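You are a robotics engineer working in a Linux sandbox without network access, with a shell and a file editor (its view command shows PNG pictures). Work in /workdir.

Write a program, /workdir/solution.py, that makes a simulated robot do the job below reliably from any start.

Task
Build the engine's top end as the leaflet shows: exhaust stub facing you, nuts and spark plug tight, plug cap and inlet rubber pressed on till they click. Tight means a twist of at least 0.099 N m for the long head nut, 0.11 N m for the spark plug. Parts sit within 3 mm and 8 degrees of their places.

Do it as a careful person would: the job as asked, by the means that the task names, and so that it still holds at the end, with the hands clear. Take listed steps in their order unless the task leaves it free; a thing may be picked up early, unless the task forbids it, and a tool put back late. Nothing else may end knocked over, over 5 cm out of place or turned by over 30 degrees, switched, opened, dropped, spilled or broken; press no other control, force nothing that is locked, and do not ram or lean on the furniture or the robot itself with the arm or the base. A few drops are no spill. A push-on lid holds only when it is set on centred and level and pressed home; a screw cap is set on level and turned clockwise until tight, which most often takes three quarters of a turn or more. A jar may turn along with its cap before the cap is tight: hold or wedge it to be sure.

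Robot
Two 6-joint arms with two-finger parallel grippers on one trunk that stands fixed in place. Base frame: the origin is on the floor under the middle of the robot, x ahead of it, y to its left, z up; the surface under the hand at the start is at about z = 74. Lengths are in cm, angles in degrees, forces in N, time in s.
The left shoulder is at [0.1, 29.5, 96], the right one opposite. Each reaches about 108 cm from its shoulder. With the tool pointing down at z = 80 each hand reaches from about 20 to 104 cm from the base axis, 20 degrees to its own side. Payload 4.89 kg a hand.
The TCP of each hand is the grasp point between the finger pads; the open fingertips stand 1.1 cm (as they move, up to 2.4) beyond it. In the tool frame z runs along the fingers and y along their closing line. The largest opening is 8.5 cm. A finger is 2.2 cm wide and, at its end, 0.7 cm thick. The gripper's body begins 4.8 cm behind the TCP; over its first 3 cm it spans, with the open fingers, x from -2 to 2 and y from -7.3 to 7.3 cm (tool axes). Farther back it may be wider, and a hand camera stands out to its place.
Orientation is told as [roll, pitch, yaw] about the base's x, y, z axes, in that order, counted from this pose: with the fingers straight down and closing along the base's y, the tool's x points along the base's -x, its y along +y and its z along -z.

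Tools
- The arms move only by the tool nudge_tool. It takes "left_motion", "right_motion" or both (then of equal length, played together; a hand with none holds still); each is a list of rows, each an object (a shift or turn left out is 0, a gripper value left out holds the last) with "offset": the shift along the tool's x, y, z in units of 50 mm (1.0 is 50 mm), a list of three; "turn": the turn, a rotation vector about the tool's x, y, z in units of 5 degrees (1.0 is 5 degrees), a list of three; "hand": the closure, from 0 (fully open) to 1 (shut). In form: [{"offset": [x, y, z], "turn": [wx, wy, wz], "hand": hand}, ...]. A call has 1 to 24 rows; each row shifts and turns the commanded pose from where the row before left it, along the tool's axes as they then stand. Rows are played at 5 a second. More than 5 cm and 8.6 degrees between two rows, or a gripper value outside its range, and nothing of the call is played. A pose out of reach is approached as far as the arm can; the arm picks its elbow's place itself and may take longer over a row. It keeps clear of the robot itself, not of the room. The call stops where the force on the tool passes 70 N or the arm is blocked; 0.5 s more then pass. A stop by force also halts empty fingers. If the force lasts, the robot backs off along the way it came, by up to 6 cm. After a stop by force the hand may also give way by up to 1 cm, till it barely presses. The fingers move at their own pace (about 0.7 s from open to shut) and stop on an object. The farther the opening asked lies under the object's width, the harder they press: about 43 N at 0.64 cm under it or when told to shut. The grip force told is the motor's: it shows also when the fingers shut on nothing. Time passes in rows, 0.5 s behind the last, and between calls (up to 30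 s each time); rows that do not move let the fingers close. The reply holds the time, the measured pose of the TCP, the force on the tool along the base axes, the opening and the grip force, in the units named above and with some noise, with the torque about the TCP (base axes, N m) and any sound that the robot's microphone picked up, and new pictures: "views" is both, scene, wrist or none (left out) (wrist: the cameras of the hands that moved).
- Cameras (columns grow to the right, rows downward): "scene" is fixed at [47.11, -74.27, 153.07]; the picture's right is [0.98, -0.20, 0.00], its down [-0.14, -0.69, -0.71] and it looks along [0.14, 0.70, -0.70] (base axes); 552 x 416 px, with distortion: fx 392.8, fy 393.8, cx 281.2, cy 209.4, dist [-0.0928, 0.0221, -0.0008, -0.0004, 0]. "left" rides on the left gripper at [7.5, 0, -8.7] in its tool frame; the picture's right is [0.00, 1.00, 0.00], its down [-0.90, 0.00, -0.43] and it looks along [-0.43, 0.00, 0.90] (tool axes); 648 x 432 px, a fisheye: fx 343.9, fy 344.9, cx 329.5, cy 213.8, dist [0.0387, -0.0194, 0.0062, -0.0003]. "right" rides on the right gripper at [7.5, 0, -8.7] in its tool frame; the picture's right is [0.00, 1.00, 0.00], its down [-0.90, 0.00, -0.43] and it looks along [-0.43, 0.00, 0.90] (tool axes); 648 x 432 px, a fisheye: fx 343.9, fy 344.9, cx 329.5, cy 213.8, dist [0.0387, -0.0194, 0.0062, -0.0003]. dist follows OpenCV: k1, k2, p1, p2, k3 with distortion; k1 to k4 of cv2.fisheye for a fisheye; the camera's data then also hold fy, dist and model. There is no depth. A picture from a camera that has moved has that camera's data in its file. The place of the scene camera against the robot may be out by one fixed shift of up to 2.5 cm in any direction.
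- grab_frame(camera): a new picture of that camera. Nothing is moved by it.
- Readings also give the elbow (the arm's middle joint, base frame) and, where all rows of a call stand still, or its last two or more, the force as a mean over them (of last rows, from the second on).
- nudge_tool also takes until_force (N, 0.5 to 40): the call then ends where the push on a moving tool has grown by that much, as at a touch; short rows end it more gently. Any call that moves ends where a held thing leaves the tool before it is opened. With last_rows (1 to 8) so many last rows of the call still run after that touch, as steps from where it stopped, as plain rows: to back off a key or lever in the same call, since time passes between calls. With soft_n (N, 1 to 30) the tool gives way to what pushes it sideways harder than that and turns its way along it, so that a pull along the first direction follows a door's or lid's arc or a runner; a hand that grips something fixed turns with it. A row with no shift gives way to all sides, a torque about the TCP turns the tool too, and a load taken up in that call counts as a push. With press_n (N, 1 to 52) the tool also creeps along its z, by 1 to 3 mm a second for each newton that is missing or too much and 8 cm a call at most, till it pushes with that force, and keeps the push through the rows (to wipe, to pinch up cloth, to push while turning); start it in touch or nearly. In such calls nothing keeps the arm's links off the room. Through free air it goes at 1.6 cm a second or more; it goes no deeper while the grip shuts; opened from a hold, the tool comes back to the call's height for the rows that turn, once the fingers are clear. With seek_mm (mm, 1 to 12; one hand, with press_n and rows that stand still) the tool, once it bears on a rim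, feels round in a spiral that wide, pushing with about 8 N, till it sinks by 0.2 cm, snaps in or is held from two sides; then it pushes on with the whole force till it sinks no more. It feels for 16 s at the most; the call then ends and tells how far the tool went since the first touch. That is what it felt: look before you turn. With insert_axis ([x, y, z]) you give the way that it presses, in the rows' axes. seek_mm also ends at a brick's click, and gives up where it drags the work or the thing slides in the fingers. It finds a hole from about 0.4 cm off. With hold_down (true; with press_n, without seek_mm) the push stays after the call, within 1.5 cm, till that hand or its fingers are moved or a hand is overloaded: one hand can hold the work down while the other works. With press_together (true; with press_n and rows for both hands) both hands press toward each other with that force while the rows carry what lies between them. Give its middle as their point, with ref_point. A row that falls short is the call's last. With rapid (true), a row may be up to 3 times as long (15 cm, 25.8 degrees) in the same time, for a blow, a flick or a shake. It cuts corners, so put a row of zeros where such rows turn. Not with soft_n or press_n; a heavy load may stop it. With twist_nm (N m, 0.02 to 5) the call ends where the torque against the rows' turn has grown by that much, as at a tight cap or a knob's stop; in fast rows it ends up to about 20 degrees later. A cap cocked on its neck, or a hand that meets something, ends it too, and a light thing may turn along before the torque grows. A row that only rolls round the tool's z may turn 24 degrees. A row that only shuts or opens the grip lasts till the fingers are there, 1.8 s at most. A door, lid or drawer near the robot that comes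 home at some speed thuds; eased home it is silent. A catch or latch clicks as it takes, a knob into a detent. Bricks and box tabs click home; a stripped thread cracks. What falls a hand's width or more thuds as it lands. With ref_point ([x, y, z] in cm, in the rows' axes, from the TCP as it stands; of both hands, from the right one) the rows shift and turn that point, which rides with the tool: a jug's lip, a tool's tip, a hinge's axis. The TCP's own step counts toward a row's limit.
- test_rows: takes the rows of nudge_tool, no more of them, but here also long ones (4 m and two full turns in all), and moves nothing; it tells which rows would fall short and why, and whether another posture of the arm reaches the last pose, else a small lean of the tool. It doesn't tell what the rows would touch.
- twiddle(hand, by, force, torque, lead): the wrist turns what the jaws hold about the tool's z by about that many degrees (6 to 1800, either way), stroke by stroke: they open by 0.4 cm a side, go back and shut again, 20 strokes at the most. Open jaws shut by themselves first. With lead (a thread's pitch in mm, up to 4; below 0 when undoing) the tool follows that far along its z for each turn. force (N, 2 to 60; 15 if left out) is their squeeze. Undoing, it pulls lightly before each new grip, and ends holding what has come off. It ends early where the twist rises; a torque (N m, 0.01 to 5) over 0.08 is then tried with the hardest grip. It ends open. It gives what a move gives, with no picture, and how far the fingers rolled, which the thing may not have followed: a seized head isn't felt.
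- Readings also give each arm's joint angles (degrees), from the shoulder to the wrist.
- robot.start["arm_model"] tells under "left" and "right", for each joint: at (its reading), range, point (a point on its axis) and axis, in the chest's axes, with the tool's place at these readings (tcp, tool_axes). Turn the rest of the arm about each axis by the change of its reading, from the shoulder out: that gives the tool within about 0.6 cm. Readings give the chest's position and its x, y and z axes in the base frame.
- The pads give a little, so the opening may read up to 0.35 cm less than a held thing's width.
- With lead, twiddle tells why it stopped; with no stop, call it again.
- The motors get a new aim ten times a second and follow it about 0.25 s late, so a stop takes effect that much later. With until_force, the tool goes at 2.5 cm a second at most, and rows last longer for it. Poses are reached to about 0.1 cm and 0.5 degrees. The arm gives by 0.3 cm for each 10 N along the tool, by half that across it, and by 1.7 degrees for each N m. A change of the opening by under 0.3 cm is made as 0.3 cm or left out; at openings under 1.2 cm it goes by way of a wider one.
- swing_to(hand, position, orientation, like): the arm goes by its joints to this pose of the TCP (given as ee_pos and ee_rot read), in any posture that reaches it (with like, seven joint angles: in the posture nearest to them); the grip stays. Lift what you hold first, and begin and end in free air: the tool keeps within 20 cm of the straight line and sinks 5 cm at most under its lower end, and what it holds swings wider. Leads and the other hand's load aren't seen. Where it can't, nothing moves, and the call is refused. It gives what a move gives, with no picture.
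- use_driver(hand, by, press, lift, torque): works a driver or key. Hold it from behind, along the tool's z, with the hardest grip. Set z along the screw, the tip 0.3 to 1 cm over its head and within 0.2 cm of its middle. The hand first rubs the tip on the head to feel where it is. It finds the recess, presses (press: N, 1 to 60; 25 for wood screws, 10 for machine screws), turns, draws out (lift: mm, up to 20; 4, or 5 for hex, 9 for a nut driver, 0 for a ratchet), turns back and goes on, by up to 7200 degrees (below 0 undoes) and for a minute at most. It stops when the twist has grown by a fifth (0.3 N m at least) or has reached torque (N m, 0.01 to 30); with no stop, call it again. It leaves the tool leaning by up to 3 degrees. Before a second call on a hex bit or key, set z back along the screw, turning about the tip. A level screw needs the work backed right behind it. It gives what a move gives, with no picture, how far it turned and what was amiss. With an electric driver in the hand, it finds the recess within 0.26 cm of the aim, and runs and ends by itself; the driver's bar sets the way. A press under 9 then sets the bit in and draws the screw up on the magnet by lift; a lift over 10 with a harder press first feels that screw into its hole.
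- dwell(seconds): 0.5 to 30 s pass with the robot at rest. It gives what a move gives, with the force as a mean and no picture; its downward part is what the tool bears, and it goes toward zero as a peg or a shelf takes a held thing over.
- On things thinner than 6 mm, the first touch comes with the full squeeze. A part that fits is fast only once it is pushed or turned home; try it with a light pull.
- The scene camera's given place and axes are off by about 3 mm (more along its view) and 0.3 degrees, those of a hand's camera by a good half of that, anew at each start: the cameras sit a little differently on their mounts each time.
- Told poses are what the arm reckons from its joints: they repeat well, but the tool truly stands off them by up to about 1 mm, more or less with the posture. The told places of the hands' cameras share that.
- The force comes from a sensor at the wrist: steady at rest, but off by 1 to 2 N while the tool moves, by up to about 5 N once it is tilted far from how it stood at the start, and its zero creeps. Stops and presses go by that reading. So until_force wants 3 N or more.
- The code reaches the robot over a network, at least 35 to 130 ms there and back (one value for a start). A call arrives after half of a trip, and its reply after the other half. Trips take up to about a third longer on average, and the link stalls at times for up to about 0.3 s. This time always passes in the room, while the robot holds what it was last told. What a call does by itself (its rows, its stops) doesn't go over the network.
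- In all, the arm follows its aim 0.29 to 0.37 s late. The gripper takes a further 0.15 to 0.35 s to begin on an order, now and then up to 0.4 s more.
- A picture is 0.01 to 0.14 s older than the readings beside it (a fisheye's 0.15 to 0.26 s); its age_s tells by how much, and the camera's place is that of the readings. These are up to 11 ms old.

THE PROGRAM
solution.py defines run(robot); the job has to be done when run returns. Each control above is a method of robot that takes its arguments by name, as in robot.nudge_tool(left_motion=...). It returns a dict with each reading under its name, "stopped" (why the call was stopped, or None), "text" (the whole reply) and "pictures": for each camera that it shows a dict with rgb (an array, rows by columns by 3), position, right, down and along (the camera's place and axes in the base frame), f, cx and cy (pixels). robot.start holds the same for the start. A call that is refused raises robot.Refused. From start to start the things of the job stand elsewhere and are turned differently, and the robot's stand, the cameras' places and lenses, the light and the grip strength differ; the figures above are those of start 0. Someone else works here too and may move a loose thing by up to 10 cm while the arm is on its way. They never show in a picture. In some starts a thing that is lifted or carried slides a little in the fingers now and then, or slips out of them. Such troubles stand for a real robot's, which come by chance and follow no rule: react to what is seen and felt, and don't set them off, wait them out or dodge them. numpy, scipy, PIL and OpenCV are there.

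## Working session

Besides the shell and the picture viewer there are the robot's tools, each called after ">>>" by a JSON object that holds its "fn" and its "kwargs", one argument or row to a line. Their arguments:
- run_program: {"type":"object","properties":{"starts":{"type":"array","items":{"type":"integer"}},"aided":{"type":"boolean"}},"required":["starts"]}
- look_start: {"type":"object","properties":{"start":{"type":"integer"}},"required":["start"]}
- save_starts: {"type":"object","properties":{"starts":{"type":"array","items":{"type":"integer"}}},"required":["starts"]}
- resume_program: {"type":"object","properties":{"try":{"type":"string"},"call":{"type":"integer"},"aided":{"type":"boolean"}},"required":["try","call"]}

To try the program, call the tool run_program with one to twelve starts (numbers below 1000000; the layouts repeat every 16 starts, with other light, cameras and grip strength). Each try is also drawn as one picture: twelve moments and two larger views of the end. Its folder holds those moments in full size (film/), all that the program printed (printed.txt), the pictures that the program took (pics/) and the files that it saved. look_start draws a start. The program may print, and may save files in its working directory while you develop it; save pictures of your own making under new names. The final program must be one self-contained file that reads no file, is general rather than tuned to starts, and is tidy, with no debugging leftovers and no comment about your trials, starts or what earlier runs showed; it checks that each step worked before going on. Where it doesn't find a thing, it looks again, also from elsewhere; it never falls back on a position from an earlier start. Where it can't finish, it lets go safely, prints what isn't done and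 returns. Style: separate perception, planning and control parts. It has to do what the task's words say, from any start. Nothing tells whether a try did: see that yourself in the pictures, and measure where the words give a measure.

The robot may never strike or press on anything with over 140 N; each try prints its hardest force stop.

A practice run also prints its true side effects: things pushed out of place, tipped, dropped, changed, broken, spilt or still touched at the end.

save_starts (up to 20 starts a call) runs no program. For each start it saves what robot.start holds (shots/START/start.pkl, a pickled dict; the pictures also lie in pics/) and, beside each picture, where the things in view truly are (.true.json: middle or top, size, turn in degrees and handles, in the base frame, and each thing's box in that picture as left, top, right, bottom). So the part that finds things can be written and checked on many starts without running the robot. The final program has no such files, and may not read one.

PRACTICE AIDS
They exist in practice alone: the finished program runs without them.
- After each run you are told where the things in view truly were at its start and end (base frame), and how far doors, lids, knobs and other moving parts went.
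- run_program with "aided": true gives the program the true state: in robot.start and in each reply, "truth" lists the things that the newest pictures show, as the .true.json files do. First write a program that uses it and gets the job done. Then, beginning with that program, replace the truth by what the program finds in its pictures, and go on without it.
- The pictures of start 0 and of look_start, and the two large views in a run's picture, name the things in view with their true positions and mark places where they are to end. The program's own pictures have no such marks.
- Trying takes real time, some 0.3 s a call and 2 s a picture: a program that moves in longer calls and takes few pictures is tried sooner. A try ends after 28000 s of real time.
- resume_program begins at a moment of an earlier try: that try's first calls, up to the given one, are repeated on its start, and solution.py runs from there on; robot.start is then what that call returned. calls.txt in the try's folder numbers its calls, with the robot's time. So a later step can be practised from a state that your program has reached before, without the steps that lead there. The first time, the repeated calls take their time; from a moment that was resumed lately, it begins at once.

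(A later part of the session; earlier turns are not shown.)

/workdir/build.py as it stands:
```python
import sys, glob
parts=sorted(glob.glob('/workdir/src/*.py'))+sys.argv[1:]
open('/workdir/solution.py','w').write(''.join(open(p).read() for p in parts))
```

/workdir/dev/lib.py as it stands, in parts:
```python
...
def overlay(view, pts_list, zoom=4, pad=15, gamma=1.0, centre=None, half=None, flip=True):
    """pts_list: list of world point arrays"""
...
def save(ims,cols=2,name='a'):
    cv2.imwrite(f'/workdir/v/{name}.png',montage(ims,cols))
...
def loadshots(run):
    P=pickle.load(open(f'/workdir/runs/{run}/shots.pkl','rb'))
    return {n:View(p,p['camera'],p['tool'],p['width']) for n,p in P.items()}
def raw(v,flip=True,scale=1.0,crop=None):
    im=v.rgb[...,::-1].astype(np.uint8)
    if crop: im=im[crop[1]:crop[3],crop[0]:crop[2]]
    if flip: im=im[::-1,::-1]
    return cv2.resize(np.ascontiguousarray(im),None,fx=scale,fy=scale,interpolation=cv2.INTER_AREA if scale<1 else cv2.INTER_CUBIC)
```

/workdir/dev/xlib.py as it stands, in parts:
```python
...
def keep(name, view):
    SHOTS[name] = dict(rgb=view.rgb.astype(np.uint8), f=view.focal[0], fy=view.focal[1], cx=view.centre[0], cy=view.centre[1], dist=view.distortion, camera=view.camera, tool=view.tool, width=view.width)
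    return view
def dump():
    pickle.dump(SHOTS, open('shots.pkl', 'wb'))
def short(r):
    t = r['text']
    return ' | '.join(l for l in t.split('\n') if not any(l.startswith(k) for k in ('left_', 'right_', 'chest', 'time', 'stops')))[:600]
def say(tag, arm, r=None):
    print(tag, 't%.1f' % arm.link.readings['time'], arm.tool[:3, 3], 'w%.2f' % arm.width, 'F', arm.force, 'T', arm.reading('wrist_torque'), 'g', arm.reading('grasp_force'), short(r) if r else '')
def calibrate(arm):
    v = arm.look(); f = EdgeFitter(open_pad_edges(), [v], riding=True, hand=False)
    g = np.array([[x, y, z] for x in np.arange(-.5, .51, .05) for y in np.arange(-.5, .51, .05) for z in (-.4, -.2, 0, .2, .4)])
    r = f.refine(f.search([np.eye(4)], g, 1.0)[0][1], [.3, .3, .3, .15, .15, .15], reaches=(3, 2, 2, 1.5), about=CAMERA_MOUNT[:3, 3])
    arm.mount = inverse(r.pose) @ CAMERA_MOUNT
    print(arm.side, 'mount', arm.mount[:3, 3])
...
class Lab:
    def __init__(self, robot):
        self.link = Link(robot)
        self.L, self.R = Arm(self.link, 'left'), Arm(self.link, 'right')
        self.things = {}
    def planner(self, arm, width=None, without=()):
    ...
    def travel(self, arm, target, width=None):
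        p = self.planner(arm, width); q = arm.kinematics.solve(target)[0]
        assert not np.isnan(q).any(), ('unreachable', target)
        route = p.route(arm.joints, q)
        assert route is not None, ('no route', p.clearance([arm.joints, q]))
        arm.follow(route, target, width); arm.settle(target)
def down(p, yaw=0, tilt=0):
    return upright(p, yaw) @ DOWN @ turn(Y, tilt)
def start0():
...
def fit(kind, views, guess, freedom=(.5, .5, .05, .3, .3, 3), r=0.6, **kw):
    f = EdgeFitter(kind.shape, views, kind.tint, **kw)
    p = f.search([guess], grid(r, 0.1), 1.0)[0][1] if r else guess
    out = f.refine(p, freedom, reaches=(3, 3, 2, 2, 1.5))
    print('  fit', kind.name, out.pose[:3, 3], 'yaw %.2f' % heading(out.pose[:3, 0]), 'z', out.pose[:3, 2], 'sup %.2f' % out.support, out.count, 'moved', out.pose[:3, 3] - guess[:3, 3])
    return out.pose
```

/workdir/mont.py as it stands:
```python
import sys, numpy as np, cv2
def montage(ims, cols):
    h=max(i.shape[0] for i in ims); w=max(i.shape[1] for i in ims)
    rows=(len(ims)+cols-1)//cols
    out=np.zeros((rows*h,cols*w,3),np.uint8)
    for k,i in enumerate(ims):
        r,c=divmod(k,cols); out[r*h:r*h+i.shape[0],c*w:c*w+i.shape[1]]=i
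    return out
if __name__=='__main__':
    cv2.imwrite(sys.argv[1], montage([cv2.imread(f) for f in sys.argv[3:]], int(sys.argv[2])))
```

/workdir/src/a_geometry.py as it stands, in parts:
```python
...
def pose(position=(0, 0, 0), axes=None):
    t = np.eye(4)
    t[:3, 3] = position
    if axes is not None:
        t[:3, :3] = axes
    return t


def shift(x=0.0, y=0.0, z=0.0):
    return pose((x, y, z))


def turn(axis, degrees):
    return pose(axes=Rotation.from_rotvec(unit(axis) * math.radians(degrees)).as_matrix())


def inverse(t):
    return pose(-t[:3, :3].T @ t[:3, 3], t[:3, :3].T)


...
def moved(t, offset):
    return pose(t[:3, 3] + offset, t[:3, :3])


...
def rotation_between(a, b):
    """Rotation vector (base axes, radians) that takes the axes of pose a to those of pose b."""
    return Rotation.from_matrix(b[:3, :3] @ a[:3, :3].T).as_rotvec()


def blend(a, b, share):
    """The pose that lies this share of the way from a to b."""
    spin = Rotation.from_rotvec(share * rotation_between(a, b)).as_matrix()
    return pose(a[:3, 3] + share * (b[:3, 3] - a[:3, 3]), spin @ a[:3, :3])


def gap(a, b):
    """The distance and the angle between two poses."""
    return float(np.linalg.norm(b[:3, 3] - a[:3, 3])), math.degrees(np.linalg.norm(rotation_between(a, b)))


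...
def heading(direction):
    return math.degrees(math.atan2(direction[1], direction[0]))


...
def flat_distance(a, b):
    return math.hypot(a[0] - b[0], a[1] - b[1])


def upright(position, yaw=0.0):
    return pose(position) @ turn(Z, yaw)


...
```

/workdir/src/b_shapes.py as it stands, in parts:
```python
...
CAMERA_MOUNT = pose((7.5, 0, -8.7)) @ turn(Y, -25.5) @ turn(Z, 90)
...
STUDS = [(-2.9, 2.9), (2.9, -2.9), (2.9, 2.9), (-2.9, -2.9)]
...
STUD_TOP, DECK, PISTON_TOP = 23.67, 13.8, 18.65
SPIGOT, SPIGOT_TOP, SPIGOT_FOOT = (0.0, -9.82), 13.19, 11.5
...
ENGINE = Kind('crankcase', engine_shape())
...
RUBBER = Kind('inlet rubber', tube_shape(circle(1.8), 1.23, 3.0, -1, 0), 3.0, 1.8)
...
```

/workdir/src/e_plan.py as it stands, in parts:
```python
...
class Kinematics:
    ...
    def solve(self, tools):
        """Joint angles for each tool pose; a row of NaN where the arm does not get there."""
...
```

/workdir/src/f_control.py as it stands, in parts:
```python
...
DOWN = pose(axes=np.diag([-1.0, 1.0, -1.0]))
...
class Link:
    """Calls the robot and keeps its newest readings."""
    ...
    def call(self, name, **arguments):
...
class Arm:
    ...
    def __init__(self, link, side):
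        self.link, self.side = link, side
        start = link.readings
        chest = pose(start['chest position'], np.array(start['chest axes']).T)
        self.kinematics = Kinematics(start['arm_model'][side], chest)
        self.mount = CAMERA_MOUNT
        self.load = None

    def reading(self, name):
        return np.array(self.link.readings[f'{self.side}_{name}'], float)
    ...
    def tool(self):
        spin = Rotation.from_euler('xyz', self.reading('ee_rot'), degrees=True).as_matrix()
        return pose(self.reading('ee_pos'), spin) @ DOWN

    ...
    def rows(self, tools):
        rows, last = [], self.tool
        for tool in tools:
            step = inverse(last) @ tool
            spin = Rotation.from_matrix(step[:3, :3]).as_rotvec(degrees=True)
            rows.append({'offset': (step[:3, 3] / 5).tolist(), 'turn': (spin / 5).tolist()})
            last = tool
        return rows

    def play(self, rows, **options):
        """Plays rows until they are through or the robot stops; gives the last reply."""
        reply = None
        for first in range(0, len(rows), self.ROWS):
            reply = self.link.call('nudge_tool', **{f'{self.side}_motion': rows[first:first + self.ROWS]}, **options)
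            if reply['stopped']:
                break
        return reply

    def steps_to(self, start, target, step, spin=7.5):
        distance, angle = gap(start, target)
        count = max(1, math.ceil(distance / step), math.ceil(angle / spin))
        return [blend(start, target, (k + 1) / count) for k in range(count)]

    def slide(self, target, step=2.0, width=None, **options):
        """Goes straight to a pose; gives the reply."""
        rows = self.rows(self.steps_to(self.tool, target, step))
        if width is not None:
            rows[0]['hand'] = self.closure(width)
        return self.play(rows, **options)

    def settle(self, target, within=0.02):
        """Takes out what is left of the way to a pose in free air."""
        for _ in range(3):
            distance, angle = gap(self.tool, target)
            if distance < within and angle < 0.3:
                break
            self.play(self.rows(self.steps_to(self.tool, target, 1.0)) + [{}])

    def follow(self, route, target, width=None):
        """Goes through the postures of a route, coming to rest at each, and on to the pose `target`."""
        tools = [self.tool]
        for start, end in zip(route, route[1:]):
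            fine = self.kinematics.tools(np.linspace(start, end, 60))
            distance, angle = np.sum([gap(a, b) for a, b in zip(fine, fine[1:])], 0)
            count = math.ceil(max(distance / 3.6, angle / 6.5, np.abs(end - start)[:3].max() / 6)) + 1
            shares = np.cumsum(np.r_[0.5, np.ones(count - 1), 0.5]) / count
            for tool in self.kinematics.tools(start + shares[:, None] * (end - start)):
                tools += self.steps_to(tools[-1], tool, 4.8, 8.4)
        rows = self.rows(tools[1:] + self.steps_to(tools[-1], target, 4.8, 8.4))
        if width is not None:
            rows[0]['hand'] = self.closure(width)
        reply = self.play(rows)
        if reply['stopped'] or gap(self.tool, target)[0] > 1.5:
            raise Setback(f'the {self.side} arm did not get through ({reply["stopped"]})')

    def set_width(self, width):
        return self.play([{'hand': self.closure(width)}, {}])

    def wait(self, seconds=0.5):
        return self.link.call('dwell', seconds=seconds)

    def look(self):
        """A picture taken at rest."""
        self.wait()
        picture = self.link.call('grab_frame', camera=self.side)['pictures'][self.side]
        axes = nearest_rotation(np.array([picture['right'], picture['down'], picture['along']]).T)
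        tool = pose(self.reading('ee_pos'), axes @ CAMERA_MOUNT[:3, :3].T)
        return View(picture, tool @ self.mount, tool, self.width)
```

>>> {"fn": "run_program", "kwargs": {
  "starts": [0]
}}

```text
start 0: the program ran to its end; ended at 218 s after 142 calls; force stops 0; side effects: none; picture: runs/007_start0/film.png
truly, at the start (base frame, cm): green base gasket middle [76.5, 23.3, 75.8], turned -76.0 degrees; copper head gasket middle [73.1, 36.9, 75.8], turned -76.0 degrees; cylinder barrel middle [54.4, 16.9, 77.4], turned -113.0 degrees; cylinder head middle [55.7, 35.2, 75.3], turned 46.0 degrees; dowel sleeve middle [78.3, -27.1, 75.7], turned 19.0 degrees; dowel sleeve middle [45.9, -21.7, 74.8], turned 155.0 degrees; head washer middle [67.4, -27.7, 75.8], turned -82.0 degrees; head washer middle [68.2, -33.2, 75.8], turned -82.0 degrees; head washer middle [69.0, -38.6, 75.8], turned -82.0 degrees; head washer middle [69.8, -44.1, 75.8], turned -82.0 degrees; long head nut middle [50.8, -21.2, 74.6], turned 38.0 degrees; long head nut middle [78.8, -5.7, 74.6], turned -177.0 degrees; long head nut middle [56.9, -8.5, 74.6], turned 151.0 degrees; long head nut middle [83.3, -4.0, 74.6], turned 151.0 degrees; spark plug middle [60.9, 2.5, 75.0], turned 165.0 degrees; red plug cap middle [59.4, -40.5, 75.9], turned -47.0 degrees
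truly, at the end (base frame, cm): green base gasket middle [76.5, 23.3, 75.8], turned -76.0 degrees; copper head gasket middle [73.1, 36.9, 75.8], turned -76.0 degrees; cylinder barrel middle [54.4, 16.9, 77.4], turned -113.0 degrees; dowel sleeve middle [72.4, 0.1, 88.2], turned 101.0 degrees; dowel sleeve middle [66.6, 5.9, 88.4], turned 112.0 degrees; head washer middle [67.4, -27.7, 75.8], turned -82.0 degrees; head washer middle [68.2, -33.2, 75.8], turned -82.0 degrees; head washer middle [69.0, -38.6, 75.8], turned -82.0 degrees; head washer middle [69.8, -44.1, 75.8], turned -82.0 degrees; long head nut middle [50.8, -21.2, 74.6], turned 38.0 degrees; long head nut middle [78.8, -5.7, 74.6], turned -177.0 degrees; long head nut middle [56.9, -8.5, 74.6], turned 151.0 degrees; long head nut middle [83.3, -4.0, 74.6], turned 151.0 degrees; spark plug middle [60.9, 2.5, 75.0], turned 165.0 degrees; red plug cap middle [59.4, -40.5, 75.9], turned -82.0 degrees; inlet rubber middle [69.5, -6.8, 87.5], turned -100.0 degrees
0, -180.0]
  fit dowel [-0.037  0.002  3.176] yaw 180.00 z [ 0.013 -0.001 -1.   ] sup 0.79 62 moved [-0.044 -0.088  0.007]
  fit crankcase [69.35   3.093 74.022] yaw -0.10 z [ 0.002 -0.001  1.   ] sup 0.73 773 moved [-0.1    0.193  0.022]
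  fit dowel [-0.051 -0.     3.184] yaw 180.00 z [ 0.036 -0.002 -0.999] sup 0.77 60 moved [-0.014 -0.002  0.008]
above t113.3 [ 66.6    5.99 101.22] w1.12 F [ 0.3 -1.1  0. ] T [0.14 0.05 0.  ] g 21.1 
[ 66.557   5.942 101.183]
in t116.9 [66.56  5.95 99.1 ] w1.12 F [-0.1  0.   1.3] T [-0.03  0.    0.01] g 21.1 right joints allow a turn about the tool's z of: [100.0, -240.0]
   bottom z 21.916211731166115
in t119.5 [66.55  5.95 99.05] w1.12 F [1.  0.2 0.4] T [-0.05  0.15  0.01] g 21.4 right joints allow a turn about the tool's z of: [100.0, -240.0] | stopped in row 3 (right hand): the force on the tool changed by as much as was asked; the commanded pose now lies on the row's line, as far along as the tool got
   bottom z 21.866331847458483
open t121.1 [66.55  5.95 99.08] w2.45 F [1.2 0.1 0.1] T [-0.04  0.18  0.02] g 0.0 right joints allow a turn about the tool's z of: [100.0, -240.0] | heard: thud
  fit dowel [ 78.335 -27.022  74.891] yaw -0.03 z [-0.  0.  1.] sup 0.88 112 moved [ 0.035  0.078 -0.009]
down t143.6 [ 77.46 -27.05  78.04] w3.10 F [-1.8 -0.5  1.3] T [ 0.06 -0.13  0.07] g 0.1 right joints allow a turn about the tool's z of: [170.0, -170.0]
grip t145.2 [ 77.46 -27.06  78.02] w1.12 F [-2.  -0.5  1.3] T [ 0.06 -0.15  0.07] g 21.9 right joints allow a turn about the tool's z of: [170.0, -170.0]
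  fit dowel [ 0.35  -0.002  3.216] yaw -179.59 z [-0.381  0.004 -0.924] sup 0.69 61 moved [-0.013 -0.018 -0.004]
  fit crankcase [69.426  3.053 74.052] yaw 0.03 z [-0.  0.  1.] sup 0.70 656 moved [-0.024  0.153  0.052]
  fit dowel [ 0.366 -0.001  3.221] yaw -179.59 z [-0.391  0.004 -0.921] sup 0.81 62 moved [0.015 0.    0.004]
above t164.2 [ 72.24  -0.74 101.07] w1.12 F [ 0.5 -0.4 -0.3] T [0.09 0.09 0.02] g 20.9 
[ 72.343  -0.758 101.131]
in t167.6 [72.38 -0.7  99.1 ] w1.12 F [1.1 2.7 0.6] T [0.06 0.16 0.06] g 21.0 right joints allow a turn about the tool's z of: [250.0, -100.0]
   bottom z 21.98776004297082
in t170.8 [72.39 -0.68 97.13] w1.12 F [ 0.8 -0.3  0.2] T [0.12 0.17 0.05] g 21.1 right joints allow a turn about the tool's z of: [250.0, -100.0]
   bottom z 20.016184422194243
open t172.2 [72.39 -0.68 97.13] w2.45 F [ 1.  -0.7  0.3] T [0.11 0.14 0.05] g 0.1 right joints allow a turn about the tool's z of: [250.0, -100.0]
```

```bash
cd /workdir && sed -e "s/right joints allow a turn about the tool's z of: \[[-0-9., ]*\]//" runs/007_start0/printed.txt | head -34 | cut -c1-260; python3 -c "
exec(open('dev/lib.py').read())
V=loadshots('007_start0')
save([raw(V[n],scale=.75) for n in ('rub_over','dowel0_over','dowel1_over','side','hand_y','hand_x')],3)
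"
```

```text
left mount [ 7.513  0.056 -8.529]
right mount [ 7.713  0.12  -8.751]
pre t17.7 [ 62.55 -16.12  82.49] w8.53 F [ 0.3 -0.3 -0.3] T [0.04 0.04 0.  ] g 0.1 
  fit inlet rubber [ 62.512 -16.118  73.989] yaw 0.05 z [ 0.001 -0.001  1.   ] sup 0.79 308 moved [-0.008  0.002 -0.011]
down t21.9 [ 62.46 -16.09  77.51] w5.51 F [ 1.  -0.3  0.2] T [0.03 0.15 0.01] g 0.0 
at t21.9 [ 62.46 -16.09  77.51] w5.51 F [ 1.  -0.3  0.2] T [0.03 0.15 0.01] g 0.0 
[[ -1.      0.      0.     62.512]
 [  0.      1.      0.    -16.118]
 [  0.      0.     -1.     77.529]
 [  0.      0.      0.      1.   ]]
grip t23.6 [ 62.46 -16.1   77.5 ] w3.56 F [ 1.   0.2 -0.2] T [-0.03  0.16  0.01] g 1.3 
grip t25.4 [ 62.47 -16.07  77.46] w3.35 F [ 0.6 -0.5 -0.4] T [0.07 0.09 0.01] g 3.1  | stopped in row 2 (right hand): the held thing left the tool; the commanded pose is now the measured one
  fit inlet rubber [-0.116 -0.072  3.493] yaw -180.00 z [ 0.003 -0.001 -1.   ] sup 0.68 202 moved [-0.08  -0.025  0.033]
  fit crankcase [69.418  3.055 73.992] yaw 0.02 z [0.    0.001 1.   ] sup 0.71 440 moved [-0.032  0.155 -0.008]
  fit inlet rubber [-0.254  0.009  3.632] yaw -180.00 z [ 0.002 -0.002 -1.   ] sup 0.68 201 moved [-0.138  0.082  0.138]
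above t44.6 [69.3  -6.86 91.09] w3.56 F [0.3 0.4 0.1] T [-0.05  0.04  0.02] g 15.7 
[[ 0.    -1.     0.001 69.349]
 [-1.    -0.    -0.004 -6.85 ]
 [ 0.004 -0.001 -1.    91.088]
 [ 0.     0.     0.     1.   ]]
push t46.2 [69.34 -6.87 90.66] w3.56 F [ 0.3 -0.1 -0.3] T [0.01 0.06 0.  ] g 15.2 
   bottom z 13.166678102100917
push t48.0 [69.37 -6.84 90.13] w3.56 F [ 0.6 -0.1  0.8] T [0.01 0.1  0.01] g 15.2 
   bottom z 12.636853856155696
push t49.6 [69.4  -6.83 89.71] w3.56 F [1.9 0.6 0.5] T [0.06 0.14 0.02] g 14.8 
   bottom z 12.21702817840324
push t51.5 [69.4  -6.82 89.56] w3.56 F [0.9 0.3 1.5] T [-0.03  0.12  0.  ] g 15.4  | stopped in row 4 (right hand): the force on the tool changed by as much as was asked; the commanded pose now lies on the row's line, as far along as the tool got
   bottom z 12.066853856155703
push t53.1 [69.42 -6.8  89.56] w3.56 F [0.5 0.3 1.3] T [-0.04  0.08  0.01] g 15.2  | stopped in row 4 (right hand): the force on the tool changed by as much as was asked; the commanded pose now lies on the row's line, as far along as the tool got
   bottom z 12.066853856155703
push t54.7 [69.42 -6.81 89.56] w3.56 F [0.6 0.1 1.3] T [-0.04  0.08  0.01] g 14.8  | stopped in row 4 (right hand): the force on the tool changed by as much as was asked; the commanded pose now lies on the row's line, as far along as the tool got
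   bottom z 12.066678102100923
push t56.3 [69.42 -6.82 89.56] w3.56 F [0.2 0.3 1.4] T [-0.05  0.03  0.  ] g 14.9  | stopped in row 4 (right hand): the force on the tool changed by as much as was asked; the commanded pose now lies on the row's line, as far along as the tool got
   bottom z 12.066853856155703
```

View /workdir/v/a.png

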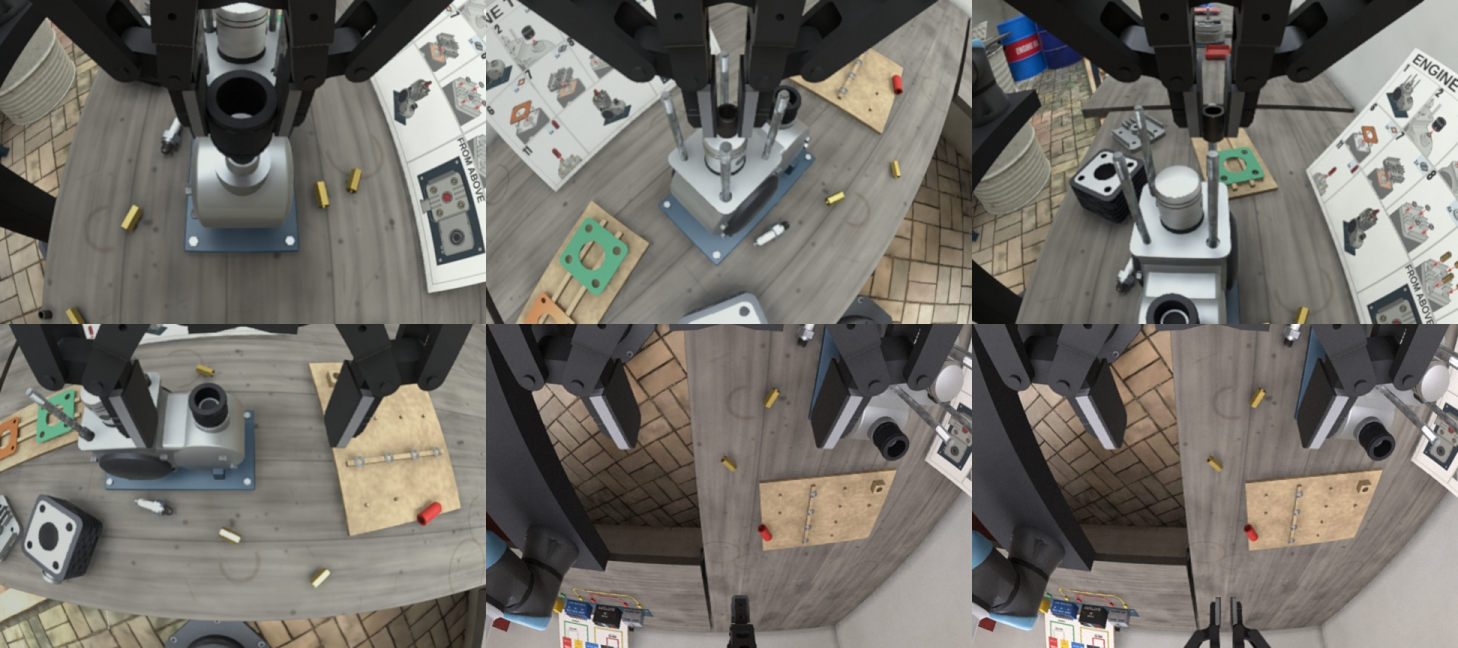

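```bash
cd /workdir && sed -e "s/right joints allow a turn about the tool's z of: \[[-0-9., ]*\]//" runs/007_start0/printed.txt | sed -n 35,56p | cut -c1-330; python3 -c "
exec(open('dev/lib.py').read())
V=loadshots('007_start0')
save([overlay(V['side'],[],7,centre=(69.45,-6.9,87.5),half=np.array([40,40]),gamma=.6),overlay(V['dowel1_done'],[],7,centre=(72.35,0.1,88),half=np.array([40,40]),gamma=.7),overlay(V['dowel0_done'],[],7,centre=(66.55,5.9,88),half=np.array([40,40]),gamma=.7)],3)
"
```

```text
push t57.9 [69.42 -6.81 89.56] w3.56 F [0.3 0.1 1.3] T [-0.01  0.06  0.01] g 15.7  | stopped in row 4 (right hand): the force on the tool changed by as much as was asked; the commanded pose now lies on the row's line, as far along as the tool got
   bottom z 12.066853856155703
press10 t60.4 [69.43 -6.79 89.46] w3.56 F [-0.7  2.   9.9] T [-0.02  0.05  0.  ] g 15.5  | heard: snap
   bottom z 11.967214573983497
press20 t62.8 [69.43 -6.81 88.73] w3.56 F [-2.4 -1.1 16.5] T [-0.01  0.14 -0.05] g 19.2 
   bottom z 11.237792172339454
press30 t65.2 [69.43 -6.81 88.4 ] w3.56 F [-3.5 -0.6 31.5] T [ 0.    0.54 -0.07] g 19.8 
   bottom z 10.907663273824369
press45 t67.7 [69.44 -6.81 88.39] w3.56 F [-5.8 -1.9 43.6] T [-0.03  0.8  -0.04] g 19.7 
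   bottom z 10.897499591072958
open t71.4 [69.44 -6.81 88.4 ] w5.47 F [ 0.8 -0.4  0.7] T [0.04 0.11 0.01] g 0.0 
  fit inlet rubber [69.472 -6.904 85.963] yaw 0.02 z [-0.    -0.003  1.   ] sup 0.37 308 moved [ 0.047 -0.154  0.458]
  fit dowel [ 45.873 -21.656  73.995] yaw -0.03 z [-0. -0.  1.] sup 0.79 112 moved [-0.027  0.044 -0.005]
down t93.1 [ 45.9  -21.66  77.18] w3.02 F [ 0.  -0.2 -0.3] T [ 0.03 -0.01  0.02] g 0.1 
grip t95.1 [ 45.88 -21.74  77.17] w1.12 F [ 0.1 -0.3 -0.6] T [0.05 0.02 0.03] g 21.9 
  fit dowel [-0.037  0.002  3.176] yaw 180.00 z [ 0.013 -0.001 -1.   ] sup 0.79 62 moved [-0.044 -0.088  0.007]
  fit crankcase [69.35   3.093 74.022] yaw -0.10 z [ 0.002 -0.001  1.   ] sup 0.73 773 moved [-0.1    0.193  0.022]
  fit dowel [-0.051 -0.     3.184] yaw 180.00 z [ 0.036 -0.002 -0.999] sup 0.77 60 moved [-0.014 -0.002  0.008]
above t113.3 [ 66.6    5.99 101.22] w1.12 F [ 0.3 -1.1  0. ] T [0.14 0.05 0.  ] g 21.1 
[ 66.557   5.942 101.183]
in t116.9 [66.56  5.95 99.1 ] w1.12 F [-0.1  0.   1.3] T [-0.03  0.    0.01] g 21.1 
   bottom z 21.916211731166115
```

View /workdir/v/a.png

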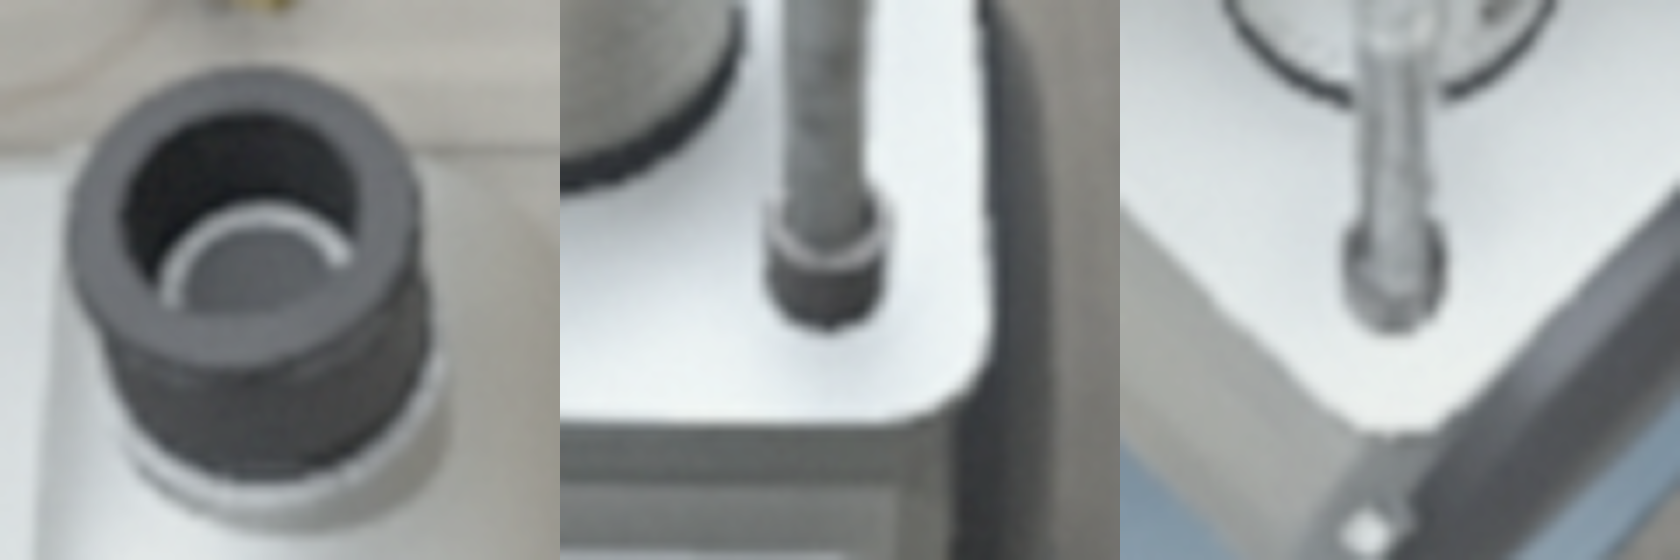

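```bash
cd /workdir && cat > dev/x2.py <<'E'

def run(robot):
    lab = Lab(robot); L, R = lab.L, lab.R; T = lab.things = start0()
    lab.travel(L, down((48, 42, 108)))
    tgt = down((72, -12, 101), 90, -22)
    R.follow([R.joints, R.kinematics.solve(tgt)[0]], tgt)
    def show(tag, ref):
        print(tag, '%.1f' % R.link.readings['time'], R.tool[:3, 3] - ref[:3, 3], np.degrees(rotation_between(ref, R.tool)).round(2), R.force)
    show('arrive', tgt)
    for i in range(5): R.wait(); show('wait', tgt)
    for axis in (X, Y, Z):
        ref = R.tool
        for s in (1, 1, 1, 1, -1, -1, -1, -1):
            R.play([{'offset': list(ref[:3, :3].T @ axis * s * 0.04 / 5)}, {}]); show('step', ref)
        R.wait(1); show('wait', ref)
    for d in (3, -3, 3, -3):
        ref = moved(R.tool, d * Z)
        R.slide(ref, 0.5); show('slide', ref); R.wait(); show('wait', ref); R.wait(); show('wait', ref)
E
python3 build.py dev/xlib.py dev/x2.py
```

```text
(no output)
```

>>> {"fn": "run_program", "kwargs": {
  "starts": [0]
}}

```text
start 0: the program ran to its end; ended at 70 s after 49 calls; force stops 0; side effects: none; picture: runs/008_start0/film.png
truly, at the start (base frame, cm): green base gasket middle [76.5, 23.3, 75.8], turned -76.0 degrees; copper head gasket middle [73.1, 36.9, 75.8], turned -76.0 degrees; cylinder barrel middle [54.4, 16.9, 77.4], turned -113.0 degrees; cylinder head middle [55.7, 35.2, 75.3], turned 46.0 degrees; dowel sleeve middle [78.3, -27.1, 75.7], turned 19.0 degrees; dowel sleeve middle [45.9, -21.7, 74.8], turned 155.0 degrees; head washer middle [67.4, -27.7, 75.8], turned -82.0 degrees; head washer middle [68.2, -33.2, 75.8], turned -82.0 degrees; head washer middle [69.0, -38.6, 75.8], turned -82.0 degrees; head washer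 middle [69.8, -44.1, 75.8], turned -82.0 degrees; long head nut middle [50.8, -21.2, 74.6], turned 38.0 degrees; long head nut middle [78.8, -5.7, 74.6], turned -177.0 degrees; long head nut middle [56.9, -8.5, 74.6], turned 151.0 degrees; long head nut middle [83.3, -4.0, 74.6], turned 151.0 degrees; spark plug middle [60.9, 2.5, 75.0], turned 165.0 degrees; red plug cap middle [59.4, -40.5, 75.9], turned -47.0 degrees
truly, at the end (base frame, cm): green base gasket middle [76.5, 23.3, 75.8], turned -76.0 degrees; copper head gasket middle [73.1, 36.9, 75.8], turned -76.0 degrees; cylinder barrel middle [54.4, 16.9, 77.4], turned -113.0 degrees; cylinder head middle [55.7, 35.2, 75.3], turned 46.0 degrees; dowel sleeve middle [78.3, -27.1, 75.7], turned 19.0 degrees; dowel sleeve middle [45.9, -21.7, 74.8], turned 155.0 degrees; head washer middle [67.4, -27.7, 75.8], turned -82.0 degrees; head washer middle [68.2, -33.2, 75.8], turned -82.0 degrees; head washer middle [69.0, -38.6, 75.8], turned -82.0 degrees; head washer middle [69.8, -44.1, 75.8], turned -82.0 degrees; long head nut middle [50.8, -21.2, 74.6], turned 38.0 degrees; long head nut middle [78.8, -5.7, 74.6], turned -177.0 degrees; long head nut middle [56.9, -8.5, 74.6], turned 151.0 degrees; long head nut middle [83.3, -4.0, 74.6], turned 151.0 degrees; spark plug middle [60.9, 2.5, 75.0], turned 165.0 degrees; red plug cap middle [59.4, -40.5, 75.9], turned -47.0 degrees
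0.09 -0.14] [ 1.2 -0.3 -0.7]
wait 14.0 [-0.02 -0.03 -0.07] [-0.1  -0.09 -0.14] [ 1.  -0.1 -0.7]
wait 15.2 [-0.02 -0.03 -0.07] [-0.1  -0.09 -0.14] [ 0.9 -0.4 -0.6]
wait 16.3 [-0.02 -0.03 -0.07] [-0.1  -0.09 -0.14] [ 0.9 -0.4 -0.6]
wait 17.4 [-0.02 -0.03 -0.07] [-0.1  -0.09 -0.14] [ 0.9 -0.3 -0.6]
step 18.7 [0. 0. 0.] [0. 0. 0.] [ 1.  -0.5 -0.5]
step 19.9 [ 0.11 -0.02  0.01] [0. 0. 0.] [ 0.8 -0.7 -0.8]
step 21.1 [ 0.11 -0.02  0.02] [0. 0. 0.] [ 1.  -0.7 -0.7]
step 22.4 [0.24 0.05 0.01] [0. 0. 0.] [ 1.7 -0.4 -0.7]
step 23.6 [0.23 0.05 0.02] [0. 0. 0.] [ 1.7 -0.4 -0.9]
step 24.8 [0.11 0.09 0.  ] [0. 0. 0.] [ 1.9 -0.2 -0.6]
step 26.1 [0.12 0.08 0.  ] [0. 0. 0.] [ 1.6 -0.1 -0.8]
step 27.3 [0.01 0.   0.04] [0. 0. 0.] [1.4 0.2 0. ]
wait 29.0 [0.01 0.01 0.04] [0. 0. 0.] [ 1.4 -0.1 -0.1]
step 30.3 [0.03 0.09 0.  ] [0. 0. 0.] [ 1.4 -0.6 -0.2]
step 31.6 [0.03 0.08 0.01] [0. 0. 0.] [ 1.2 -0.3  0. ]
step 32.8 [0.03 0.08 0.01] [0. 0. 0.] [ 1.3 -0.2 -0.5]
step 34.0 [ 0.06  0.19 -0.03] [0. 0. 0.] [ 0.9 -0.4  0. ]
step 35.3 [ 0.06  0.18 -0.02] [0. 0. 0.] [ 0.9 -0.4 -0.1]
step 36.5 [0.02 0.06 0.  ] [0. 0. 0.] [ 0.8 -0.1 -0.4]
step 37.8 [0.02 0.06 0.  ] [0. 0. 0.] [ 1.1 -0.1 -0.4]
step 39.0 [ 0.02 -0.02  0.01] [0. 0. 0.] [ 0.5  0.4 -0.2]
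wait 40.6 [ 0.02 -0.01  0.01] [0. 0. 0.] [ 0.6  0.2 -0.4]
step 41.9 [0. 0. 0.] [0. 0. 0.] [ 0.6  0.3 -0.4]
step 43.1 [-0.01 -0.01  0.08] [0. 0. 0.] [ 0.6  0.3 -0.2]
step 44.3 [-0.01 -0.01  0.08] [0. 0. 0.] [0.3 0.2 0.1]
step 45.5 [-0.01 -0.01  0.19] [0. 0. 0.] [ 0.6  0.6 -0.2]
step 46.8 [ 0.   -0.02  0.11] [0. 0. 0.] [ 1.5  0.5 -0.9]
step 48.0 [ 0.   -0.02  0.11] [0. 0. 0.] [ 1.4  0.4 -0.9]
step 49.2 [ 0.   -0.02  0.11] [0. 0. 0.] [ 1.8  0.5 -0.8]
step 50.5 [ 0.   -0.01 -0.01] [0. 0. 0.] [ 0.9  0.5 -0.9]
wait 52.3 [ 0.   -0.02 -0.01] [0. 0. 0.] [ 0.9  0.5 -0.8]
slide 54.4 [-0.02  0.06 -0.06] [0. 0. 0.] [ 1.1  0.1 -1.5]
wait 55.5 [-0.02  0.06 -0.07] [0. 0. 0.] [ 0.8  0.  -1.8]
wait 56.6 [-0.02  0.06 -0.07] [0. 0. 0.] [ 0.8 -0.1 -1.6]
slide 58.7 [0.01 0.   0.07] [ 0.1 -0.  -0. ] [ 0.7 -0.7 -0.3]
wait 59.8 [0.01 0.   0.09] [0. 0. 0.] [ 0.7 -0.5 -0.6]
wait 61.0 [0.01 0.   0.08] [0. 0. 0.] [ 0.8 -0.9 -0.3]
slide 63.0 [ 0.01 -0.01 -0.03] [0. 0. 0.] [ 1.2  0.3 -0.4]
wait 64.2 [ 0.02 -0.01 -0.04] [0. 0. 0.] [ 1.1  0.1 -0.5]
wait 65.3 [ 0.02 -0.01 -0.04] [0. 0. 0.] [ 1.4 -0.1 -0.3]
slide 67.3 [0.01 0.02 0.  ] [ 0.1 -0.  -0. ] [ 1.   0.  -0.1]
wait 68.5 [0.01 0.02 0.02] [0. 0. 0.] [ 1.1  0.1 -0.3]
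wait 69.6 [0.01 0.02 0.01] [0. 0. 0.] [ 1.2  0.  -0.4]
```

```bash
cd /workdir && cat > dev/x2.py <<'E'

def run(robot):
    lab = Lab(robot); L, R = lab.L, lab.R; T = lab.things = start0()
    lab.travel(L, down((48, 42, 108)))
    for tgt in (down((72, -12, 101), 90, -22), down((60, -20, 101), 0, 0)):
        R.follow([R.joints, R.kinematics.solve(tgt)[0]], tgt)
        ref = R.tool; cmd = np.zeros(3)
        def go(d, n, **kw):
            nonlocal cmd
            d = np.array(d, float); cmd = cmd + d
            R.play([{'offset': list(ref[:3, :3].T @ d / n / 5)}] * n, **kw)
            return '%s' % (100 * (R.tool[:3, 3] - ref[:3, 3] - cmd)).round().astype(int)
        for k, dx in enumerate((0, .03, .03, .03, -.03, -.03, -.03)):
            print('hop', go((0, 0, .6), 1), go((dx, 0, -.6), 1))
        print('fine', *[go((0, 0, -.15), 1) for _ in range(8)])
        print('guard', *[go((0, 0, -.45), 3, until_force=5) for _ in range(5)])
        print('side', *[go((0, .2, 0), 1) for _ in range(4)], *[go((.2, 0, 0), 1) for _ in range(4)])
E
python3 build.py dev/xlib.py dev/x2.py
```

```text
(no output)
```

>>> {"fn": "run_program", "kwargs": {
  "starts": [0]
}}

```text
start 0: the program ran to its end; ended at 93 s after 76 calls; force stops 0; side effects: none; picture: runs/009_start0/film.png
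truly, at the start (base frame, cm): green base gasket middle [76.5, 23.3, 75.8], turned -76.0 degrees; copper head gasket middle [73.1, 36.9, 75.8], turned -76.0 degrees; cylinder barrel middle [54.4, 16.9, 77.4], turned -113.0 degrees; cylinder head middle [55.7, 35.2, 75.3], turned 46.0 degrees; dowel sleeve middle [78.3, -27.1, 75.7], turned 19.0 degrees; dowel sleeve middle [45.9, -21.7, 74.8], turned 155.0 degrees; head washer middle [67.4, -27.7, 75.8], turned -82.0 degrees; head washer middle [68.2, -33.2, 75.8], turned -82.0 degrees; head washer middle [69.0, -38.6, 75.8], turned -82.0 degrees; head washer middle [69.8, -44.1, 75.8], turned -82.0 degrees; long head nut middle [50.8, -21.2, 74.6], turned 38.0 degrees; long head nut middle [78.8, -5.7, 74.6], turned -177.0 degrees; long head nut middle [56.9, -8.5, 74.6], turned 151.0 degrees; long head nut middle [83.3, -4.0, 74.6], turned 151.0 degrees; spark plug middle [60.9, 2.5, 75.0], turned 165.0 degrees; red plug cap middle [59.4, -40.5, 75.9], turned -47.0 degrees
truly, at the end (base frame, cm): green base gasket middle [76.5, 23.3, 75.8], turned -76.0 degrees; copper head gasket middle [73.1, 36.9, 75.8], turned -76.0 degrees; cylinder barrel middle [54.4, 16.9, 77.4], turned -113.0 degrees; cylinder head middle [55.7, 35.2, 75.3], turned 46.0 degrees; dowel sleeve middle [78.3, -27.1, 75.7], turned 19.0 degrees; dowel sleeve middle [45.9, -21.7, 74.8], turned 155.0 degrees; head washer middle [67.4, -27.7, 75.8], turned -82.0 degrees; head washer middle [68.2, -33.2, 75.8], turned -82.0 degrees; head washer middle [69.0, -38.6, 75.8], turned -82.0 degrees; head washer middle [69.8, -44.1, 75.8], turned -82.0 degrees; long head nut middle [50.8, -21.2, 74.6], turned 38.0 degrees; long head nut middle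 [78.8, -5.7, 74.6], turned -177.0 degrees; long head nut middle [56.9, -8.5, 74.6], turned 151.0 degrees; long head nut middle [83.3, -4.0, 74.6], turned 151.0 degrees; spark plug middle [60.9, 2.5, 75.0], turned 165.0 degrees; red plug cap middle [59.4, -40.5, 75.9], turned -47.0 degrees
hop [ 1 -1  4] [ 1  0 -2]
hop [2 0 2] [-2  1 -2]
hop [-1  0  1] [ 3 -1 -4]
hop [ 5 -4  0] [ 1 -2 -6]
hop [ 2 -2  0] [-6  1 -1]
hop [ 2  1 -2] [ 3 -1 -3]
hop [ 7 -3 -1] [-1  0 -2]
fine [-1  1 -2] [ 1 -1  2] [ 2  0 -2] [1 1 3] [ 2  0 -5] [ 1 -2  0] [ 0  0 -6] [2 0 0]
guard [ 0 -1 -1] [ 1 -2 -6] [ 2 -1  0] [  2 -11  -3] [  0 -10  -8]
side [  4 -11  -9] [ -1  -7 -11] [  5 -10  -1] [-3 -6 -1] [-1  0 -2] [-1 -6 -1] [-1 -9  1] [-1 -4  1]
hop [ 1 -3 -2] [-1 -2  6]
hop [ 1 -1  3] [-3  2  4]
hop [ 4 -2  0] [ 2 -5  6]
hop [ 2 -5  1] [-1 -2  4]
hop [ 1 -3  0] [ 2 -3  1]
hop [ 1 -6  3] [ 6 -5  3]
hop [ 7 -5  1] [ 1 -1  6]
fine [ 2 -2  4] [ 3 -2  4] [ 4 -1  4] [ 2 -1  2] [ 3 -1  7] [ 2 -3  0] [ 1 -1  6] [ 1 -1  0]
guard [ 5 -1  6] [ 3 -1  2] [ 5 -1  3] [ 5 -1  5] [ 4 -2  5]
side [-2  0  3] [ 4 -3  5] [-1  0  6] [ 3 -1  6] [ 2 -6  5] [4 1 5] [ 4 -5  4] [ 3 -7  3]
```

```bash
cd /workdir && tail -22 runs/007_start0/calls.txt | cut -c1-150; python3 - <<'E'
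p='src/f_control.py'
s=open(p).read()
s=s.replace("""        self.mount = CAMERA_MOUNT
        self.load = None
""","""        self.mount = CAMERA_MOUNT
        self.aim = self.tool
        self.load = None
""")
s=s.replace("""        rows, last = [], self.tool
""","""        rows, last = [], self.aim
""")
s=s.replace("""            reply = self.link.call('nudge_tool', **{f'{self.side}_motion': rows[first:first + self.ROWS]}, **options)
            if reply['stopped']:
                break
        return reply
""","""            batch = rows[first:first + self.ROWS]
            reply = self.link.call('nudge_tool', **{f'{self.side}_motion': batch}, **options)
            for row in batch:
                spin = Rotation.from_rotvec(5 * np.array(row.get('turn', (0, 0, 0))), degrees=True).as_matrix()
                self.aim = self.aim @ pose(5 * np.array(row.get('offset', (0, 0, 0))), spin)
            distance, angle = gap(self.aim, self.tool)
            astray = reply['stopped'] or 'press_n' in options or distance > 0.2 or angle > 1
            self.aim = blend(self.aim, self.tool, 1.0 if astray else 0.3)
            if reply['stopped']:
                break
        return reply
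""")
s=s.replace("rows = self.rows(self.steps_to(self.tool, target, step))","rows = self.rows(self.steps_to(self.aim, target, step))")
s=s.replace("""    def settle(self, target, within=0.02):
        \"\"\"Takes out what is left of the way to a pose in free air.\"\"\"
        for _ in range(3):
            distance, angle = gap(self.tool, target)
            if distance < within and angle < 0.3:
                break
            self.play(self.rows(self.steps_to(self.tool, target, 1.0)) + [{}])
""","""    def settle(self, target, within=0.06, tries=2):
        \"\"\"Comes down onto a pose anew until the joints, which stick a little, leave the tool close to it.\"\"\"
        for _ in range(tries):
            if flat_distance(self.tool[:3, 3], target[:3, 3]) < within and gap(self.tool, target)[0] < 0.12:
                break
            self.play(self.rows(self.steps_to(self.aim, moved(target, 0.4 * Z), 1.0) + [target]))
""")
s=s.replace("        tools = [self.tool]\n","        tools = [self.aim]\n")
open(p,'w').write(s)
p='dev/xlib.py'
s=open(p).read()
s=s.replace("""        self.link = Link(robot)
""","""        self.link = Link(robot)
        if 'arm_model' not in self.link.readings: self.link.readings['arm_model'] = MODEL0
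""")
s=s.replace("return ' | '.join(l for l in t.split('\\n') if not any(l.startswith(k) for k in ('left_', 'right_', 'chest', 'time', 'stops')))[:600]","return ' | '.join(l for l in t.split('\\n') if not any(l.startswith(k) for k in ('left', 'right', 'chest', 'time', 'stops')))[:500].replace('the force on the tool changed by as much as was asked; the commanded pose now lies on the row\\'s line, as far along as the tool got','TOUCH')")
import pickle
s+="MODEL0 = "+repr(pickle.load(open('shots/0/start.pkl','rb'))['arm_model'])+"\n"
s+='''
def run(robot):
    try: go(robot)
    finally: dump()
'''
open(p,'w').write(s)
E
```

```text
121 186.8 s nudge_tool
122 188.0 s dwell
123 188.1 s grab_frame
124 190.9 s nudge_tool
125 192.2 s nudge_tool
126 193.4 s nudge_tool
127 194.6 s nudge_tool
128 196.9 s nudge_tool
129 202.1 s nudge_tool
130 203.3 s nudge_tool
131 204.6 s nudge_tool
132 205.8 s nudge_tool
133 206.9 s dwell
134 207.1 s grab_frame
135 211.3 s nudge_tool
136 212.6 s nudge_tool
137 213.8 s nudge_tool
138 215.1 s nudge_tool
139 216.2 s dwell
140 216.3 s grab_frame
141 217.5 s dwell
142 217.7 s grab_frame
```

```bash
cd /workdir && cat >> dev/xlib.py <<'E'
def flat(p, z): return upright((p[0, 3], p[1, 3], z), heading(p[:3, 0]))
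def xpick(lab, arm, name, g, wopen, wgrip, free=(.3, .3, .05, 1, 1, 3), back=5):
    T = lab.things; k, p = T[name]
    lab.travel(arm, moved(p @ g, back * Z), 8.53)
    q = fit(k, [keep(name, arm.look())], p); p = moved(flat(q, p[2, 3]), 0) if p[2, 2] > .9 else q
    arm.slide(moved(p @ g, 2.5 * Z), width=wopen); arm.settle(moved(p @ g, 2.5 * Z))
    say('down', arm, arm.slide(p @ g, 0.4, until_force=5)); print('     err', arm.tool[:3, 3] - (p @ g)[:3, 3])
    say('grip', arm, arm.set_width(wgrip))
    hold = inverse(arm.tool) @ p; del T[name]; arm.load = k, hold
    say('lift', arm, arm.slide(moved(arm.aim, 6 * Z)))
    hold = fit(k, [keep(name + '_hand', arm.look())], hold, free, r=.4, riding=True); arm.load = k, hold
    return k, hold
def xover(lab, arm, name, where, free=(.2, .2, .05, 1, 1, 2), up=1.5):
    k, hold = arm.load; e = lab.things['engine'][1]
    lab.travel(arm, moved(e @ where @ inverse(hold), up * Z))
    v = keep(name + '_over', arm.look())
    others = [(k.shape, v.tool @ hold)] + [(kk.shape, pp) for n, (kk, pp) in lab.things.items() if n.startswith('on_')]
    e2 = fit(ENGINE, [v], e, (.2, .2, .2, .2, .2, .5), r=0, others=others)
    hold = fit(k, [v], hold, free, r=0, riding=True); arm.load = k, hold
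    goal = moved(e2 @ where @ inverse(hold), 0.3 * Z)
    arm.slide(goal); arm.settle(goal); print('     err', arm.tool[:3, 3] - goal[:3, 3])
    return e2
def xlower(arm, z, e2, tries=3, force=6, **kw):
    hold = arm.load[1]
    def where(): p = inverse(e2) @ arm.tool @ hold; print('     part at', p[:3, 3], 'yaw %.1f' % heading(p[:3, 0]), p[:3, 2]); return p[2, 3]
    for _ in range(tries):
        r = arm.slide(moved(arm.aim, (z - where()) * Z), 0.25, until_force=force); say('lower', arm, r)
        if where() < z + 0.15: break
        r = arm.play([{}] * 4, press_n=8, seek_mm=3, insert_axis=list(arm.tool[:3, :3].T @ -Z)); say('seek', arm, r)
def xrelease(lab, arm, name, w, e2, where, free=(.3, .3, .5, 5, 5, 3)):
    k = arm.load[0]
    say('open', arm, arm.set_width(w)); arm.load = None
    arm.slide(moved(arm.aim, 6 * Z)); arm.set_width(8.53)
    p = fit(k, [keep(name + '_done', arm.look())], e2 @ where, free, r=0, others=[(ENGINE.shape, e2)])
    lab.things['on_' + name] = k, e2 @ where
E
cat > dev/x3.py <<'E'
def go(robot):
    lab = Lab(robot); L, R = lab.L, lab.R; T = lab.things = start0()
    calibrate(L); calibrate(R); e = T['engine'][1]
    del T['dowel0'], T['dowel1']; T['rubber'] = RUBBER, e @ shift(*SPIGOT, 12)
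    er = moved(e, (-.02, .15, .03))
    for stud, yaw in ((STUDS[1], 90), (STUDS[0], 0)):
        g = er @ shift(*stud, DECK + 0.85) @ turn(Z, yaw) @ DOWN @ turn(Y, -22) @ shift(x=-0.5, z=-2.43)
        lab.travel(R, moved(g, 11.5 * Z), 2.4)
        say('down', R, R.slide(g, 0.5, until_force=6))
        say('grip', R, R.set_width(0))
        for f in (5, 10, 20, 30):
            say(f'press{f}', R, R.play([{}] * 6, press_n=f, insert_axis=list(R.tool[:3, :3].T @ -Z))); print('    sunk', g[2, 3] - R.tool[2, 3])
        R.set_width(2.4); R.slide(moved(R.aim, 11 * Z)); R.set_width(8.53)
        v = keep('dowel%d' % yaw, R.look())
    lab.travel(R, down((48, -42, 108)))
    # green
    g = turn(Z, 0) @ shift(0, -3.125, -0.25) @ DOWN @ shift(z=-2.41)
    k, hold = xpick(lab, L, 'green', g, 3.8, 2.35)
    e2 = xover(lab, L, 'green', shift(z=STUD_TOP) @ turn(Z, -90))
    xlower(L, PISTON_TOP + 0.4, e2)
    keep('green_low', L.look())
    xrelease(lab, L, 'green', 3.6, e2, shift(z=DECK))
    lab.travel(L, down((58, 6, 94), 0, -25)); keep('green_side', L.look())
E
python3 build.py dev/xlib.py dev/x3.py
```

```text
(no output)
```

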